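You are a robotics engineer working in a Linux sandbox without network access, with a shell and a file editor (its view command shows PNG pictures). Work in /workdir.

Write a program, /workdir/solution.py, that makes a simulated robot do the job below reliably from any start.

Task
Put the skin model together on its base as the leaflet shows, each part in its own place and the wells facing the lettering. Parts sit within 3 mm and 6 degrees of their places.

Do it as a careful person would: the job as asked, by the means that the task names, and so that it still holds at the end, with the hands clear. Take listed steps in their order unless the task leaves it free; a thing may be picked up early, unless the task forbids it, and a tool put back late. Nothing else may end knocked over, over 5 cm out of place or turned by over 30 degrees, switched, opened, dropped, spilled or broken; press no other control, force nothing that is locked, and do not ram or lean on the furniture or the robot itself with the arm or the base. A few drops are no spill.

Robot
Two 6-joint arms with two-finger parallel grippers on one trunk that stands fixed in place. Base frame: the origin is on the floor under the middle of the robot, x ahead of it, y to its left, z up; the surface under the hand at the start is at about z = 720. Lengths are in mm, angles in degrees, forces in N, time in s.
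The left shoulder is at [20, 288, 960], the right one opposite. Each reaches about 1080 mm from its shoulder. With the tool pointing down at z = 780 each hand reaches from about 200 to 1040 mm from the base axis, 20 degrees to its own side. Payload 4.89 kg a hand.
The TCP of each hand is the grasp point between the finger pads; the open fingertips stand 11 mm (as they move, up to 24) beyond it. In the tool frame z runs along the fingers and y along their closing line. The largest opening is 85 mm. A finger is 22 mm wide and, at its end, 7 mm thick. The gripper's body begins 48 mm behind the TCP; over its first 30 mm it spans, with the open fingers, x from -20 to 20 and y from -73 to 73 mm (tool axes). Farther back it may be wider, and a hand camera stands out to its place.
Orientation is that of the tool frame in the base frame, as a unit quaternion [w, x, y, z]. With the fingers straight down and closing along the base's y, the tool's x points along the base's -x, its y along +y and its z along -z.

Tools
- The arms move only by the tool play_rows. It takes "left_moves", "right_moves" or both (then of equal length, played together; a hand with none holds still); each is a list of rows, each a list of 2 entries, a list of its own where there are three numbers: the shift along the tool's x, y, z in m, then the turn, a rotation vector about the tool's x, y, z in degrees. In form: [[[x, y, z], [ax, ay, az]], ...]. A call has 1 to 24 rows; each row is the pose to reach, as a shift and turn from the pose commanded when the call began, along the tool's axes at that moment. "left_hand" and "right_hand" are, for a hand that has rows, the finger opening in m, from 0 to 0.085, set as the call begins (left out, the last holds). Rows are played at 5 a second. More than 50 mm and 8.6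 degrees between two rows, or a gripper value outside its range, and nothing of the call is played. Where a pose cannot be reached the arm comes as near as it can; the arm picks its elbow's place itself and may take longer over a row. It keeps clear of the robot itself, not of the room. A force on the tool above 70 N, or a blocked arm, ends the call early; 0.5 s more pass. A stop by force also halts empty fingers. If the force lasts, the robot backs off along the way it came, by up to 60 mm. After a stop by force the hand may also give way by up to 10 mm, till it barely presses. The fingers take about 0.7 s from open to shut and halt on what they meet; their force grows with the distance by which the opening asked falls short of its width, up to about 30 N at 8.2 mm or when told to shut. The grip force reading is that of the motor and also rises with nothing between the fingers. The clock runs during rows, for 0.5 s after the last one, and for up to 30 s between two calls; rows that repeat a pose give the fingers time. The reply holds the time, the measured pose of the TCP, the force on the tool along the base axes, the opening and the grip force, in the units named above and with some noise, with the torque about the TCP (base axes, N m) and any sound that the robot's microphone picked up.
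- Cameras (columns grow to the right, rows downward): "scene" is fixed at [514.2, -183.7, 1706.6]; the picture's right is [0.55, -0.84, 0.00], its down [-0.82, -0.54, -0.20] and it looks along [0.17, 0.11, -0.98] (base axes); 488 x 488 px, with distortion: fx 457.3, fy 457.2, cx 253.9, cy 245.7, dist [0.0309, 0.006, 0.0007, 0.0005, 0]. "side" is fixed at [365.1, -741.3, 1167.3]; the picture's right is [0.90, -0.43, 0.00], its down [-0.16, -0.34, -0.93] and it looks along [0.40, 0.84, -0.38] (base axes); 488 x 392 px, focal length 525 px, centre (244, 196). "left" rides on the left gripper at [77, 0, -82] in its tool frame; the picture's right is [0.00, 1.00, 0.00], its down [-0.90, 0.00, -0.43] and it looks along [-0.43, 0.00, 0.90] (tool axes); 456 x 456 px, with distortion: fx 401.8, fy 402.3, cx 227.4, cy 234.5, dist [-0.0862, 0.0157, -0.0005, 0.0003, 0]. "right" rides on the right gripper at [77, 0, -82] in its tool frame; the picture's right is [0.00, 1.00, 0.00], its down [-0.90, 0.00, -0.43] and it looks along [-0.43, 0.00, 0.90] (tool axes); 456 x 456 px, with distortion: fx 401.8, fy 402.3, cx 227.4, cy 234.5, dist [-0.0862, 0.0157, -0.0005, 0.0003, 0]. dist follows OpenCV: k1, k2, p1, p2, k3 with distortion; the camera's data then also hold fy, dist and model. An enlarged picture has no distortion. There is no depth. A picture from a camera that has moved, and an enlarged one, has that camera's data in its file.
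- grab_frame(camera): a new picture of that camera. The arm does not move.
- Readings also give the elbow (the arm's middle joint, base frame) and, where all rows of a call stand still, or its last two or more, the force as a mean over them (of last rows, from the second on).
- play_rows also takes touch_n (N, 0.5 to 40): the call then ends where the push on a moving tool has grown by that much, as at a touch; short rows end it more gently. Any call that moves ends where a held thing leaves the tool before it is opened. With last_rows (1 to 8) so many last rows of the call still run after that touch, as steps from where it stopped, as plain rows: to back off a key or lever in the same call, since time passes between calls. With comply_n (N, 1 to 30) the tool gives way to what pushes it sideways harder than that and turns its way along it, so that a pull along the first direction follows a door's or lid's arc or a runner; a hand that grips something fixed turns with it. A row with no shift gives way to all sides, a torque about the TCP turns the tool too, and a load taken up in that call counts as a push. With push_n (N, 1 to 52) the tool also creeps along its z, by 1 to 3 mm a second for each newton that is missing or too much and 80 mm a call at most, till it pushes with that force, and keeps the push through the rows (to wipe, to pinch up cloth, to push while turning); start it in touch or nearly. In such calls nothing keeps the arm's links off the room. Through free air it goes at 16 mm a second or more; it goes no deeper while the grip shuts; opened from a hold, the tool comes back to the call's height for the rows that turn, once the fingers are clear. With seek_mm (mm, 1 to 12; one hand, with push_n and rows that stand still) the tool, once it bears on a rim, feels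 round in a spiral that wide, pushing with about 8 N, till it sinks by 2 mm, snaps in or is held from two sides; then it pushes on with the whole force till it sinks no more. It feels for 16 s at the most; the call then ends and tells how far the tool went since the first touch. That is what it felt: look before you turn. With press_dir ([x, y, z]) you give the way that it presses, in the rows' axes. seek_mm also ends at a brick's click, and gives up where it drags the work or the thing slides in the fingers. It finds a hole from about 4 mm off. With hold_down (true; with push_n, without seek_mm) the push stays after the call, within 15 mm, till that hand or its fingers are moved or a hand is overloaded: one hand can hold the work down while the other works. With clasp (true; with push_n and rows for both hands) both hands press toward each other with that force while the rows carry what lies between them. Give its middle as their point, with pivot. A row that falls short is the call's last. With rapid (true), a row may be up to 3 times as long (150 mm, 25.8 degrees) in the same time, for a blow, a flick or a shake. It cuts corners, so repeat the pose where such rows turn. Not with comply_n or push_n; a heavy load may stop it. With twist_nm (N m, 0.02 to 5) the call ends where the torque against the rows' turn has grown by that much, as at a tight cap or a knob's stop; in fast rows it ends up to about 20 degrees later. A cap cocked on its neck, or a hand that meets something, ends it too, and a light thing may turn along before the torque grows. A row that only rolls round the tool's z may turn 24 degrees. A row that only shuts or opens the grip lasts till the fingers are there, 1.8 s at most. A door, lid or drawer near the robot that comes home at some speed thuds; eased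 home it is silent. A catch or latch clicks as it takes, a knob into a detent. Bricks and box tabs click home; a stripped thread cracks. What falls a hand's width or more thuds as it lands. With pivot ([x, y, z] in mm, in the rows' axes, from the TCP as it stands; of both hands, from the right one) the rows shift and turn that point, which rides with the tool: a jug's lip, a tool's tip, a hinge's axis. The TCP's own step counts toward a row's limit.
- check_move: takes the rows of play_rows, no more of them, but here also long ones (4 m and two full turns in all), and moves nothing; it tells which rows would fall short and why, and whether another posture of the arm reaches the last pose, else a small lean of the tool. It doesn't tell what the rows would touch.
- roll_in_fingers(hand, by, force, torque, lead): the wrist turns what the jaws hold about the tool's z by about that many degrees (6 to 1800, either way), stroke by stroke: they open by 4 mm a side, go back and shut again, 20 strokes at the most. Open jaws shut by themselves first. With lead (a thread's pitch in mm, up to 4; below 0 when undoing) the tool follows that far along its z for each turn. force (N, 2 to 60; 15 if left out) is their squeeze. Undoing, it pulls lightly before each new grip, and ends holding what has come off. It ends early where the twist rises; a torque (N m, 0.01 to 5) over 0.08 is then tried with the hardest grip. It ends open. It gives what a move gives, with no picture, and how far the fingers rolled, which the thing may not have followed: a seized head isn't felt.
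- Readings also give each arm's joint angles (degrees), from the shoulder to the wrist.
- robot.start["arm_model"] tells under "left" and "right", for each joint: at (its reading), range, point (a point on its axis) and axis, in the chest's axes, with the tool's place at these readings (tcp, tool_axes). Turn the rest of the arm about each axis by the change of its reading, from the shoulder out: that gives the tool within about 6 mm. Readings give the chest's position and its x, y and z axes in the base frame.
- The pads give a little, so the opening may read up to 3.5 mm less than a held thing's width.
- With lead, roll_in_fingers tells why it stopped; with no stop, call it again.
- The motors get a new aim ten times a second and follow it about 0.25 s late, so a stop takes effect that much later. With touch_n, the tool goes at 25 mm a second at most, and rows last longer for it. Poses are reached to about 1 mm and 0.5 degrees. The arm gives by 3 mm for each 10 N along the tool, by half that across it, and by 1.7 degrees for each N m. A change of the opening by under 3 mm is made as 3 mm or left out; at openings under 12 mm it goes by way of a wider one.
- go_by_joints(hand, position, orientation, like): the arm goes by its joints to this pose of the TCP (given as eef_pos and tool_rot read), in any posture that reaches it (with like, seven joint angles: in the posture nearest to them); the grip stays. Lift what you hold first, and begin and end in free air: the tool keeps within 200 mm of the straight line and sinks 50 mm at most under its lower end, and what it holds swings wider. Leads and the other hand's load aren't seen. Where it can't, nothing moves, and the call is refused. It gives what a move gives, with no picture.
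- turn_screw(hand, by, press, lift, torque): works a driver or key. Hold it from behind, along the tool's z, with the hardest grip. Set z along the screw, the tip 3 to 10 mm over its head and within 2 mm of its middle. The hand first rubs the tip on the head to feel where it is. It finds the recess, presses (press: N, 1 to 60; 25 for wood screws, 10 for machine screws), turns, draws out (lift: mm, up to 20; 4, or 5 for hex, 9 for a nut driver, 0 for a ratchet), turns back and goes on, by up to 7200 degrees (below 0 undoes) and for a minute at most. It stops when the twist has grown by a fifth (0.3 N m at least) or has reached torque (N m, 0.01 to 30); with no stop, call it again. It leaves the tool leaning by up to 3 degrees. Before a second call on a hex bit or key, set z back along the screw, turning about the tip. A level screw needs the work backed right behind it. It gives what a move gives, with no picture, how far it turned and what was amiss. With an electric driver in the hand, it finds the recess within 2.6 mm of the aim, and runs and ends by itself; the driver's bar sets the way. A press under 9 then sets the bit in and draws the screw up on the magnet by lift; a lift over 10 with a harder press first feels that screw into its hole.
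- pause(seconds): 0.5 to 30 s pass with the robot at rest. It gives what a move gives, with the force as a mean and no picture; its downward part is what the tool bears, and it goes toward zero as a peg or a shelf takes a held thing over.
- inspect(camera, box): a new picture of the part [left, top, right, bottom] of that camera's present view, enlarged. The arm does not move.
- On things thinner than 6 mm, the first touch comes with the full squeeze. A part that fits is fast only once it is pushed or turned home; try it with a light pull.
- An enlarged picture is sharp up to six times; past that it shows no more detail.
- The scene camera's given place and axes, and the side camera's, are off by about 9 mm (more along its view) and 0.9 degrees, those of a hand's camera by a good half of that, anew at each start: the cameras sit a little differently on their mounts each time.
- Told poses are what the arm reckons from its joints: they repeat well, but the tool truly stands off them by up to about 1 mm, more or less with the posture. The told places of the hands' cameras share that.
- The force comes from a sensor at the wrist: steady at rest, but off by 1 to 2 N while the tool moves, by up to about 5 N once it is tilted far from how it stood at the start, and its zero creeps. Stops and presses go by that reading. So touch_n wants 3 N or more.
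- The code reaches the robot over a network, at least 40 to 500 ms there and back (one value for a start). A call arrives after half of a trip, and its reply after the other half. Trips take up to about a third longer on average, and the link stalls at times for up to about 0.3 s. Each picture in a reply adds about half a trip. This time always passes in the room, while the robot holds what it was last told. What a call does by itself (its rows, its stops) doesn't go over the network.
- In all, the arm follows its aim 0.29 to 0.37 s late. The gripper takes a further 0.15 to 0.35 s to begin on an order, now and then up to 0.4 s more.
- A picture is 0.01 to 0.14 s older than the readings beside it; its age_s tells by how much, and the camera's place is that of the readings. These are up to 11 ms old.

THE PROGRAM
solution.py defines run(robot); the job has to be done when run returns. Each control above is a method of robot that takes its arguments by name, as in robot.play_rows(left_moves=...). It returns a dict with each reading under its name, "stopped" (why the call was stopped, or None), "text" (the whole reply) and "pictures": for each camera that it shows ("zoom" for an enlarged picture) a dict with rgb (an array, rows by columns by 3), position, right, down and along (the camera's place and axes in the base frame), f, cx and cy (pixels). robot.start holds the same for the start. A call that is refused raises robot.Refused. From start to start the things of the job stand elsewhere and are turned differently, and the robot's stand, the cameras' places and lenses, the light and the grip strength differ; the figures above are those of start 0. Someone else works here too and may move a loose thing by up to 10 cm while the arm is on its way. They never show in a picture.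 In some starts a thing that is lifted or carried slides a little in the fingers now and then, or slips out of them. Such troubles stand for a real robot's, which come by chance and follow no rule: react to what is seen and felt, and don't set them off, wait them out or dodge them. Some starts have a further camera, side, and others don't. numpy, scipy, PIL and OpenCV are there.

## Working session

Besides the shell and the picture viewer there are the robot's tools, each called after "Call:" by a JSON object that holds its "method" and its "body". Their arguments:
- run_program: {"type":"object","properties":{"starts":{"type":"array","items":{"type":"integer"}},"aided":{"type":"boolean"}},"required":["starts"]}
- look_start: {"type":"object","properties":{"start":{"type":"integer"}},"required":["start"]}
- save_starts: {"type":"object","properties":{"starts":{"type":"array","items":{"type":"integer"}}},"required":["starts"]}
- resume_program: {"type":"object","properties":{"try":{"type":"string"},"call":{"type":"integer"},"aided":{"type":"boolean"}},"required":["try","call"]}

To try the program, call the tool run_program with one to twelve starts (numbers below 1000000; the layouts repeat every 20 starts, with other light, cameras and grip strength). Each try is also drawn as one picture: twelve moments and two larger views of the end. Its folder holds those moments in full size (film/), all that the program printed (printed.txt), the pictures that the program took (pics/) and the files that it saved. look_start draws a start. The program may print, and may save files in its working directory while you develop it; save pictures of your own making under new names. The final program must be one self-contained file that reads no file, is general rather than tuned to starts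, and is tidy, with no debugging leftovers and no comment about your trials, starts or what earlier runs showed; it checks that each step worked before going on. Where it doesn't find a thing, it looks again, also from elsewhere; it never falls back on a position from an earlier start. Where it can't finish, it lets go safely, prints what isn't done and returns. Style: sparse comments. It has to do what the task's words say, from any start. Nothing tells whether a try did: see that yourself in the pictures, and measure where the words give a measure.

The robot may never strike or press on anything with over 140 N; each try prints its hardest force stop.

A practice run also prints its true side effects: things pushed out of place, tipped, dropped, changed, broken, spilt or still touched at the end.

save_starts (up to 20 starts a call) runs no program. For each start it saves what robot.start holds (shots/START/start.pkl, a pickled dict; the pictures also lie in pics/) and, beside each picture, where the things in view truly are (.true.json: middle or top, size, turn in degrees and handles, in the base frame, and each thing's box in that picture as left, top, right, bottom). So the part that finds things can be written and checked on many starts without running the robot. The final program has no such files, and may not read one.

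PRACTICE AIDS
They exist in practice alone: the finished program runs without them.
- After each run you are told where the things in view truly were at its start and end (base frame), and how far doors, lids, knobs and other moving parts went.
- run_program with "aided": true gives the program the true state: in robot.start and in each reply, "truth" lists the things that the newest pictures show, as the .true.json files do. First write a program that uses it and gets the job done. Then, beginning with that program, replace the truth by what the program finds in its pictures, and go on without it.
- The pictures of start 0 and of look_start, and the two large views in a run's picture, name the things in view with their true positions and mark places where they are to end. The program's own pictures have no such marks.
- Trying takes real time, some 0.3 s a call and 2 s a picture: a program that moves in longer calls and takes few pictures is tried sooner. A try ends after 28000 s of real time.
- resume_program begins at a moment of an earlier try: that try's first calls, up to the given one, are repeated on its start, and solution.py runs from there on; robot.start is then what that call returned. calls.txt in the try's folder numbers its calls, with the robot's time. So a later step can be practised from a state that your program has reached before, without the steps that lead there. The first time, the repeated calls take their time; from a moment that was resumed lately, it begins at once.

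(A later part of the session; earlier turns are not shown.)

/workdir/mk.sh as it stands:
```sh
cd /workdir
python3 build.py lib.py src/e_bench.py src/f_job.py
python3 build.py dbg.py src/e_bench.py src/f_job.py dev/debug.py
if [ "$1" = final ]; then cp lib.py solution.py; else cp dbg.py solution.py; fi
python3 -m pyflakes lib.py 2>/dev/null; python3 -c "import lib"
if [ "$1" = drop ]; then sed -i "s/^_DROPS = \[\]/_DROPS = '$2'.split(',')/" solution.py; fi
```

Call:
{"method": "run_program", "body": {"starts": [137,134,133,136,142,143,145,148], "aided": true}}

```text
start 137: the program ran to its end; ended at 1168 s after 539 calls; force stops 0; side effects: none; picture: runs/030_start137/film.png
truly, at the start (base frame, mm): fat layer middle [894.0, -8.0, 741.0], turned 94.0 degrees; dermis layer middle [870.0, -190.0, 746.0], turned -90.0 degrees; epidermis layer middle [801.0, -60.0, 734.0], turned -90.0 degrees; model artery middle [750.0, 140.0, 742.0], turned -90.0 degrees; model vein middle [750.0, -260.0, 742.0], turned -90.0 degrees; hair follicle middle [660.0, 165.0, 762.0], turned -90.0 degrees; sweat gland middle [690.0, -349.0, 743.0], turned -12.0 degrees; nerve ending middle [691.0, 169.0, 748.0], turned -174.0 degrees; hair follicle middle [660.0, -285.0, 762.0], turned -90.0 degrees; purple toner plug middle [642.0, -427.0, 726.0], turned 90.0 degrees; red toner plug middle [642.0, -469.0, 726.0], turned 90.0 degrees; yellow toner plug middle [642.0, -384.0, 726.0], turned 90.0 degrees; orange toner plug middle [642.0, -512.0, 726.0], turned 90.0 degrees; purple toner plug middle [702.0, -448.0, 726.0], turned 90.0 degrees; yellow toner plug middle [702.0, -406.0, 726.0], turned 90.0 degrees; red toner plug middle [702.0, -490.0,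 726.0], turned 90.0 degrees
truly, at the end (base frame, mm): fat layer middle [705.0, -60.0, 763.0], turned -90.0 degrees; dermis layer middle [705.0, -60.0, 794.0], turned -90.0 degrees; epidermis layer middle [705.0, -60.0, 818.0], turned -90.0 degrees; model artery middle [705.0, -44.0, 776.0], turned -90.0 degrees; model vein middle [705.0, -76.0, 776.0], turned -90.0 degrees; hair follicle middle [683.0, -18.0, 822.0], turned -15.0 degrees; sweat gland middle [683.0, -46.0, 811.0], turned 79.0 degrees; nerve ending middle [683.0, -74.0, 808.0], turned -170.0 degrees; hair follicle middle [683.0, -103.0, 822.0], turned -15.0 degrees; red toner plug middle [642.0, -469.0, 726.0], turned 90.0 degrees; orange toner plug middle [642.0, -512.0, 726.0], turned 90.0 degrees; purple toner plug middle [642.0, -427.0, 726.0], turned 90.0 degrees; blue toner plug middle [642.0, -554.0, 726.0], turned 90.0 degrees; yellow toner plug middle [642.0, -384.0, 726.0], turned 90.0 degrees; green toner plug middle [642.0, -597.0, 726.0], turned 90.0 degrees; red toner plug middle [702.0, -490.0, 726.0], turned 90.0 degrees
The skin model is put together.

start 134: the program ran to its end; ended at 1212 s after 584 calls; force stops 0; side effects: none; picture: runs/030_start134/film.png
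truly, at the start (base frame, mm): fat layer middle [817.0, 288.0, 741.0], turned 1.0 degrees; dermis layer middle [870.0, 10.0, 746.0], turned -90.0 degrees; epidermis layer middle [851.0, 197.0, 734.0], turned -178.0 degrees; model artery middle [750.0, 340.0, 742.0], turned -90.0 degrees; model vein middle [750.0, -60.0, 742.0], turned -90.0 degrees; hair follicle middle [660.0, 365.0, 762.0], turned -90.0 degrees; sweat gland middle [683.0, 14.0, 751.0], turned 63.0 degrees; nerve ending middle [671.0, 444.0, 740.0], turned 142.0 degrees; hair follicle middle [660.0, -85.0, 762.0], turned -90.0 degrees; yellow toner plug middle [642.0, -184.0, 726.0], turned 90.0 degrees; purple toner plug middle [642.0, -227.0, 726.0], turned 90.0 degrees; yellow toner plug middle [702.0, -206.0, 726.0], turned 90.0 degrees; red toner plug middle [642.0, -269.0, 726.0], turned 90.0 degrees; purple toner plug middle [702.0, -248.0, 726.0], turned 90.0 degrees; orange toner plug middle [642.0, -312.0, 726.0], turned 90.0 degrees; red toner plug middle [702.0, -290.0, 726.0], turned 90.0 degrees
truly, at the end (base frame, mm): fat layer middle [705.0, 140.0, 763.0], turned -90.0 degrees; dermis layer middle [706.0, 140.0, 794.0], turned -90.0 degrees; epidermis layer middle [705.0, 140.0, 818.0], turned -90.0 degrees; model artery middle [705.0, 156.0, 776.0], turned -91.0 degrees; model vein middle [706.0, 124.0, 776.0], turned -90.0 degrees; hair follicle middle [683.0, 98.0, 822.0], turned -25.0 degrees; sweat gland middle [683.0, 154.0, 811.0], turned 50.0 degrees; nerve ending middle [683.0, 126.0, 808.0], turned -154.0 degrees; hair follicle middle [682.0, 182.0, 822.0], turned -30.0 degrees; green toner plug middle [642.0, -397.0, 726.0], turned 90.0 degrees; blue toner plug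 middle [642.0, -354.0, 726.0], turned 90.0 degrees; orange toner plug middle [642.0, -312.0, 726.0], turned 90.0 degrees; purple face towel middle [700.0, 576.0, 743.0], its own corners [[628.0, 654.0, 728.0], [622.0, 497.0, 739.0], [764.0, 505.0, 753.0], [716.0, 632.0, 763.0]], 29% lying open; green toner plug middle [702.0, -418.0, 726.0], turned 90.0 degrees; white towel dish middle [700.0, 575.0, 740.0], turned -90.0 degrees; red toner plug middle [642.0, -269.0, 726.0], turned 90.0 degrees
The skin model is put together.

start 133: the program ran to its end; ended at 1131 s after 539 calls; force stops 0; side effects: none; picture: runs/030_start133/film.png
truly, at the start (base frame, mm): fat layer middle [853.0, 222.0, 741.0], turned 107.0 degrees; dermis layer middle [870.0, -90.0, 746.0], turned -90.0 degrees; epidermis layer middle [801.0, 40.0, 734.0], turned -90.0 degrees; model artery middle [750.0, 240.0, 742.0], turned -90.0 degrees; model vein middle [750.0, -160.0, 742.0], turned -90.0 degrees; hair follicle middle [660.0, 265.0, 762.0], turned -90.0 degrees; sweat gland middle [659.0, -95.0, 751.0], turned -122.0 degrees; nerve ending middle [654.0, 159.0, 748.0], turned -11.0 degrees; hair follicle middle [660.0, -185.0, 762.0], turned -90.0 degrees; skin model base middle [705.0, 40.0, 776.0], turned -90.0 degrees; purple face towel middle [700.0, 476.0, 743.0], its own corners [[628.0, 554.0, 728.0], [622.0, 397.0, 739.0], [764.0, 405.0, 753.0], [716.0, 532.0, 763.0]], 29% lying open; parts board middle [765.0, 40.0, 731.0], turned -90.0 degrees; purple toner plug middle [642.0, -327.0, 726.0], turned 90.0 degrees; white towel dish middle [700.0, 475.0, 740.0], turned -90.0 degrees; yellow toner plug middle [642.0, -284.0, 726.0], turned 90.0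 degrees; yellow toner plug middle [702.0, -306.0, 726.0], turned 90.0 degrees
truly, at the end (base frame, mm): fat layer middle [705.0, 40.0, 763.0], turned -90.0 degrees; dermis layer middle [705.0, 40.0, 794.0], turned -90.0 degrees; epidermis layer middle [705.0, 40.0, 818.0], turned -90.0 degrees; model artery middle [705.0, 56.0, 776.0], turned -90.0 degrees; model vein middle [705.0, 24.0, 776.0], turned 92.0 degrees; hair follicle middle [683.0, -2.0, 822.0], turned -88.0 degrees; sweat gland middle [683.0, 53.0, 811.0], turned -62.0 degrees; nerve ending middle [683.0, 25.0, 808.0], turned -18.0 degrees; hair follicle middle [683.0, 81.0, 822.0], turned -14.0 degrees; green toner plug middle [642.0, -497.0, 726.0], turned 90.0 degrees; blue toner plug middle [642.0, -454.0, 726.0], turned 90.0 degrees; orange toner plug middle [642.0, -412.0, 726.0], turned 90.0 degrees; red toner plug middle [642.0, -369.0, 726.0], turned 90.0 degrees; purple toner plug middle [642.0, -327.0, 726.0], turned 90.0 degrees; purple face towel middle [700.0, 476.0, 743.0], its own corners [[628.0, 554.0, 728.0], [622.0, 397.0, 739.0], [764.0, 405.0, 753.0], [716.0, 532.0, 763.0]], 29% lying open; white towel dish middle [700.0, 475.0, 740.0], turned -90.0 degrees
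The skin model is put together.

start 136: the program ran to its end; ended at 1575 s after 714 calls; force stops 0; side effects: none; picture: runs/030_start136/film.png
truly, at the start (base frame, mm): fat layer middle [868.0, 261.0, 741.0], turned -115.0 degrees; dermis layer middle [880.0, -90.0, 746.0], turned -105.0 degrees; epidermis layer middle [801.0, 90.0, 734.0], turned -90.0 degrees; model artery middle [750.0, 290.0, 742.0], turned -90.0 degrees; model vein middle [750.0, -110.0, 742.0], turned -90.0 degrees; hair follicle middle [660.0, 315.0, 762.0], turned -90.0 degrees; sweat gland middle [692.0, -77.0, 751.0], turned 14.0 degrees; nerve ending middle [587.0, 162.0, 740.0], turned -177.0 degrees; hair follicle middle [660.0, -135.0, 762.0], turned -90.0 degrees; skin model base middle [705.0, 90.0, 776.0], turned -90.0 degrees; yellow toner plug middle [642.0, -234.0, 726.0], turned 90.0 degrees; purple toner plug middle [642.0, -277.0, 726.0], turned 90.0 degrees; red toner plug middle [642.0, -319.0, 726.0], turned 90.0 degrees; orange toner plug middle [642.0, -362.0, 726.0], turned 90.0 degrees; yellow toner plug middle [702.0, -256.0, 726.0], turned 90.0 degrees; parts board middle [765.0, 90.0, 731.0], turned -90.0 degrees
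truly, at the end (base frame, mm): fat layer middle [705.0, 90.0, 763.0], turned -90.0 degrees; dermis layer middle [705.0, 90.0, 794.0], turned -90.0 degrees; epidermis layer middle [705.0, 90.0, 818.0], turned -90.0 degrees; model artery middle [705.0, 107.0, 776.0], turned 90.0 degrees; model vein middle [706.0, 74.0, 776.0], turned -90.0 degrees; hair follicle middle [682.0, 49.0, 822.0], turned -10.0 degrees; sweat gland middle [682.0, 105.0, 811.0], turned 103.0 degrees; nerve ending middle [682.0, 77.0, 808.0], turned -94.0 degrees; hair follicle middle [683.0, 133.0, 822.0], turned -15.0 degrees; green toner plug middle [642.0, -447.0, 726.0], turned 90.0 degrees; blue toner plug middle [642.0, -404.0, 726.0], turned 90.0 degrees; orange toner plug middle [642.0, -362.0, 726.0], turned 90.0 degrees; red toner plug middle [642.0, -319.0, 726.0], turned 90.0 degrees; purple face towel middle [700.0, 526.0, 743.0], its own corners [[628.0, 604.0, 728.0], [622.0, 447.0, 739.0], [764.0, 455.0, 753.0], [716.0, 582.0, 763.0]], 29% lying open; white towel dish middle [700.0, 525.0, 740.0], turned -90.0 degrees; green toner plug middle [702.0, -468.0, 726.0], turned 90.0 degrees
The skin model is put together.

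start 142: the program ran to its end; ended at 1105 s after 530 calls; force stops 0; side effects: none; picture: runs/030_start142/film.png
truly, at the start (base frame, mm): fat layer middle [880.0, 210.0, 741.0], turned 83.0 degrees; dermis layer middle [870.0, -90.0, 746.0], turned -90.0 degrees; epidermis layer middle [849.0, 77.0, 734.0], turned 0.0 degrees; model artery middle [750.0, 240.0, 742.0], turned -90.0 degrees; model vein middle [750.0, -160.0, 742.0], turned -90.0 degrees; hair follicle middle [660.0, 265.0, 762.0], turned -90.0 degrees; sweat gland middle [655.0, -246.0, 743.0], turned 49.0 degrees; nerve ending middle [577.0, 160.0, 740.0], turned -25.0 degrees; hair follicle middle [660.0, -185.0, 762.0], turned -90.0 degrees; purple toner plug middle [642.0, -327.0, 726.0], turned 90.0 degrees; yellow toner plug middle [642.0, -284.0, 726.0], turned 90.0 degrees; red toner plug middle [642.0, -369.0, 726.0], turned 90.0 degrees; yellow toner plug middle [702.0, -306.0, 726.0], turned 90.0 degrees; purple toner plug middle [702.0, -348.0, 726.0], turned 90.0 degrees; orange toner plug middle [642.0, -412.0, 726.0], turned 90.0 degrees; red toner plug middle [702.0, -390.0, 726.0], turned 90.0 degrees
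truly, at the end (base frame, mm): fat layer middle [705.0, 40.0, 763.0], turned -90.0 degrees; dermis layer middle [705.0, 40.0, 794.0], turned -90.0 degrees; epidermis layer middle [705.0, 40.0, 818.0], turned -90.0 degrees; model artery middle [705.0, 56.0, 776.0], turned -91.0 degrees; model vein middle [705.0, 24.0, 776.0], turned 90.0 degrees; hair follicle middle [683.0, -1.0, 822.0], turned 168.0 degrees; sweat gland middle [682.0, 55.0, 811.0], turned 109.0 degrees; nerve ending middle [683.0, 27.0, 808.0], turned -71.0 degrees; hair follicle middle [682.0, 82.0, 822.0], turned -45.0 degrees; green toner plug middle [642.0, -497.0, 726.0], turned 90.0 degrees; blue toner plug middle [642.0, -454.0, 726.0], turned 90.0 degrees; orange toner plug middle [642.0, -412.0, 726.0], turned 90.0 degrees; red toner plug middle [642.0, -369.0, 726.0], turned 90.0 degrees; purple toner plug middle [642.0, -327.0, 726.0], turned 90.0 degrees; purple face towel middle [700.0, 476.0, 743.0], its own corners [[628.0, 554.0, 728.0], [622.0, 397.0, 739.0], [764.0, 405.0, 753.0], [716.0, 532.0, 763.0]], 29% lying open; white towel dish middle [700.0, 475.0, 740.0], turned -90.0 degrees
The skin model is put together.

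start 143: the program ran to its end; ended at 957 s after 487 calls; force stops 0; side effects: none; picture: runs/030_start143/film.png
truly, at the start (base frame, mm): fat layer middle [870.0, 120.0, 741.0], turned -90.0 degrees; dermis layer middle [874.0, -180.0, 746.0], turned -92.0 degrees; epidermis layer middle [801.0, -10.0, 734.0], turned -90.0 degrees; model artery middle [750.0, 190.0, 742.0], turned -90.0 degrees; model vein middle [750.0, -210.0, 742.0], turned -90.0 degrees; hair follicle middle [660.0, 215.0, 762.0], turned -90.0 degrees; sweat gland middle [666.0, -161.0, 751.0], turned -122.0 degrees; nerve ending middle [606.0, 288.0, 740.0], turned -168.0 degrees; hair follicle middle [660.0, -235.0, 762.0], turned -90.0 degrees; skin model base middle [705.0, -10.0, 776.0], turned -90.0 degrees; yellow toner plug middle [642.0, -334.0, 726.0], turned 90.0 degrees; purple toner plug middle [642.0, -377.0, 726.0], turned 90.0 degrees; red toner plug middle [642.0, -419.0, 726.0], turned 90.0 degrees; yellow toner plug middle [702.0, -356.0, 726.0], turned 90.0 degrees; purple toner plug middle [702.0, -398.0, 726.0], turned 90.0 degrees; parts board middle [765.0, -10.0, 731.0], turned -90.0 degrees
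truly, at the end (base frame, mm): fat layer middle [705.0, -10.0, 763.0], turned -90.0 degrees; dermis layer middle [705.0, -10.0, 794.0], turned -90.0 degrees; epidermis layer middle [705.0, -10.0, 818.0], turned -90.0 degrees; model artery middle [705.0, 6.0, 776.0], turned -89.0 degrees; model vein middle [704.0, -26.0, 776.0], turned -90.0 degrees; hair follicle middle [682.0, -52.0, 822.0], turned -148.0 degrees; sweat gland middle [682.0, 4.0, 811.0], turned -48.0 degrees; nerve ending middle [682.0, -24.0, 808.0], turned -93.0 degrees; hair follicle middle [682.0, 33.0, 822.0], turned -30.0 degrees; orange toner plug middle [642.0, -462.0, 726.0], turned 90.0 degrees; blue toner plug middle [642.0, -504.0, 726.0], turned 90.0 degrees; red toner plug middle [642.0, -419.0, 726.0], turned 90.0 degrees; green toner plug middle [642.0, -547.0, 726.0], turned 90.0 degrees; purple toner plug middle [642.0, -377.0, 726.0], turned 90.0 degrees; yellow toner plug middle [642.0, -334.0, 726.0], turned 90.0 degrees; purple face towel middle [700.0, 426.0, 743.0], its own corners [[628.0, 504.0, 728.0], [622.0, 347.0, 739.0], [764.0, 355.0, 753.0], [716.0, 482.0, 763.0]], 29% lying open
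The skin model is put together.

start 145: the program ran to its end; ended at 1252 s after 608 calls; force stops 0; side effects: none; picture: runs/030_start145/film.png
truly, at the start (base frame, mm): fat layer middle [870.0, 170.0, 741.0], turned -90.0 degrees; dermis layer middle [895.0, -99.0, 746.0], turned -84.0 degrees; epidermis layer middle [801.0, 40.0, 734.0], turned -90.0 degrees; model artery middle [750.0, 240.0, 742.0], turned -90.0 degrees; model vein middle [750.0, -160.0, 742.0], turned -90.0 degrees; hair follicle middle [660.0, 265.0, 762.0], turned -90.0 degrees; sweat gland middle [694.0, -126.0, 751.0], turned 119.0 degrees; nerve ending middle [620.0, 190.0, 748.0], turned -56.0 degrees; hair follicle middle [660.0, -185.0, 762.0], turned -90.0 degrees; purple toner plug middle [642.0, -327.0, 726.0], turned 90.0 degrees; purple toner plug middle [702.0, -348.0, 726.0], turned 90.0 degrees; red toner plug middle [642.0, -369.0, 726.0], turned 90.0 degrees; skin model base middle [705.0, 40.0, 776.0], turned -90.0 degrees; yellow toner plug middle [702.0, -306.0, 726.0], turned 90.0 degrees; red toner plug middle [702.0, -390.0, 726.0], turned 90.0 degrees; yellow toner plug middle [642.0, -284.0, 726.0], turned 90.0 degrees
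truly, at the end (base frame, mm): fat layer middle [705.0, 40.0, 763.0], turned -90.0 degrees; dermis layer middle [705.0, 40.0, 794.0], turned -90.0 degrees; epidermis layer middle [705.0, 40.0, 818.0], turned -90.0 degrees; model artery middle [705.0, 56.0, 776.0], turned -90.0 degrees; model vein middle [705.0, 24.0, 776.0], turned -90.0 degrees; hair follicle middle [683.0, -2.0, 822.0], turned 100.0 degrees; sweat gland middle [683.0, 54.0, 811.0], turned -167.0 degrees; nerve ending middle [683.0, 26.0, 808.0], turned 161.0 degrees; hair follicle middle [683.0, 83.0, 822.0], turned -15.0 degrees; green toner plug middle [642.0, -497.0, 726.0], turned 90.0 degrees; blue toner plug middle [642.0, -454.0, 726.0], turned 90.0 degrees; orange toner plug middle [642.0, -412.0, 726.0], turned 90.0 degrees; red toner plug middle [642.0, -369.0, 726.0], turned 90.0 degrees; purple toner plug middle [642.0, -327.0, 726.0], turned 90.0 degrees; purple face towel middle [700.0, 476.0, 743.0], its own corners [[628.0, 554.0, 728.0], [622.0, 397.0, 739.0], [764.0, 405.0, 753.0], [716.0, 532.0, 763.0]], 29% lying open; white towel dish middle [700.0, 475.0, 740.0], turned -90.0 degrees
The skin model is put together.

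start 148: the program ran to its end; ended at 1603 s after 686 calls; force stops 0; side effects: none; picture: runs/030_start148/film.png
truly, at the start (base frame, mm): fat layer middle [870.0, 170.0, 741.0], turned -90.0 degrees; dermis layer middle [898.0, -138.0, 746.0], turned 93.0 degrees; epidermis layer middle [801.0, 40.0, 734.0], turned -90.0 degrees; model artery middle [750.0, 240.0, 742.0], turned -90.0 degrees; model vein middle [750.0, -160.0, 742.0], turned -90.0 degrees; hair follicle middle [660.0, 265.0, 762.0], turned -90.0 degrees; sweat gland middle [690.0, -249.0, 743.0], turned 161.0 degrees; nerve ending middle [587.0, 367.0, 740.0], turned 22.0 degrees; hair follicle middle [660.0, -185.0, 762.0], turned -90.0 degrees; purple toner plug middle [642.0, -327.0, 726.0], turned 90.0 degrees; yellow toner plug middle [642.0, -284.0, 726.0], turned 90.0 degrees; red toner plug middle [642.0, -369.0, 726.0], turned 90.0 degrees; orange toner plug middle [642.0, -412.0, 726.0], turned 90.0 degrees; yellow toner plug middle [702.0, -306.0, 726.0], turned 90.0 degrees; purple toner plug middle [702.0, -348.0, 726.0], turned 90.0 degrees; red toner plug middle [702.0, -390.0, 726.0], turned 90.0 degrees
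truly, at the end (base frame, mm): fat layer middle [705.0, 40.0, 763.0], turned -90.0 degrees; dermis layer middle [705.0, 40.0, 794.0], turned -90.0 degrees; epidermis layer middle [705.0, 40.0, 818.0], turned -90.0 degrees; model artery middle [705.0, 56.0, 776.0], turned 90.0 degrees; model vein middle [706.0, 24.0, 776.0], turned 90.0 degrees; hair follicle middle [683.0, 83.0, 822.0], turned -149.0 degrees; sweat gland middle [683.0, 54.0, 811.0], turned -139.0 degrees; nerve ending middle [683.0, 27.0, 808.0], turned -53.0 degrees; hair follicle middle [683.0, -1.0, 822.0], turned 10.0 degrees; green toner plug middle [642.0, -497.0, 726.0], turned 90.0 degrees; blue toner plug middle [642.0, -454.0, 726.0], turned 90.0 degrees; orange toner plug middle [642.0, -412.0, 726.0], turned 90.0 degrees; red toner plug middle [642.0, -369.0, 726.0], turned 90.0 degrees; purple toner plug middle [642.0, -327.0, 726.0], turned 90.0 degrees; purple face towel middle [700.0, 476.0, 743.0], its own corners [[628.0, 554.0, 728.0], [622.0, 397.0, 739.0], [764.0, 405.0, 753.0], [716.0, 532.0, 763.0]], 29% lying open; white towel dish middle [700.0, 475.0, 740.0], turned -90.0 degrees
The skin model is put together.
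```

```bash
cd /workdir; cat runs/030_*/log.txt | grep SETBACK | sed 's/.*SETBACK //; s/fat layer\|epidermis\|dermis/LAYER/; s/artery\|vein/VESSEL/; s/sweat gland\|nerve ending\|left hair\|right hair/PEG/' | sort | uniq -c | sort -rn; grep -c "no free way\|stopped on" runs/030_*/log.txt | grep -v ":0"; sh mk.sh final; grep -c "_log\|_DROPS\|pickle" solution.py; awk 'length>120' solution.py | wc -l; tail -12 solution.py; md5sum solution.py
```

```text
     19 test drop of the LAYER
     13 test drop of the PEG
      5 test drop of the VESSEL
      3 the PEG slipped out of the fingers
      3 the PEG is not where it was seen
      2 the VESSEL has slid along its groove
      1 the fingers did not close on the PEG
      1 the PEG is no longer where it was
      1 the LAYER slipped out of the fingers
0
0
                vessel.done = self.attempt(partial(self.trim, vessel), times=4)


def run(robot):
    job = Job(robot)
    try:
        job.assemble()
    finally:
        if not job.attempt(job.clear_hands, times=3):
            print("The hands could not be taken clear.")
        names = ", ".join(part.name for part in job.missing())
        print(f"Not in place: {names}." if names else "The skin model is put together.")
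966c72275db6fc47713ad94e54aba2a1  solution.py
```

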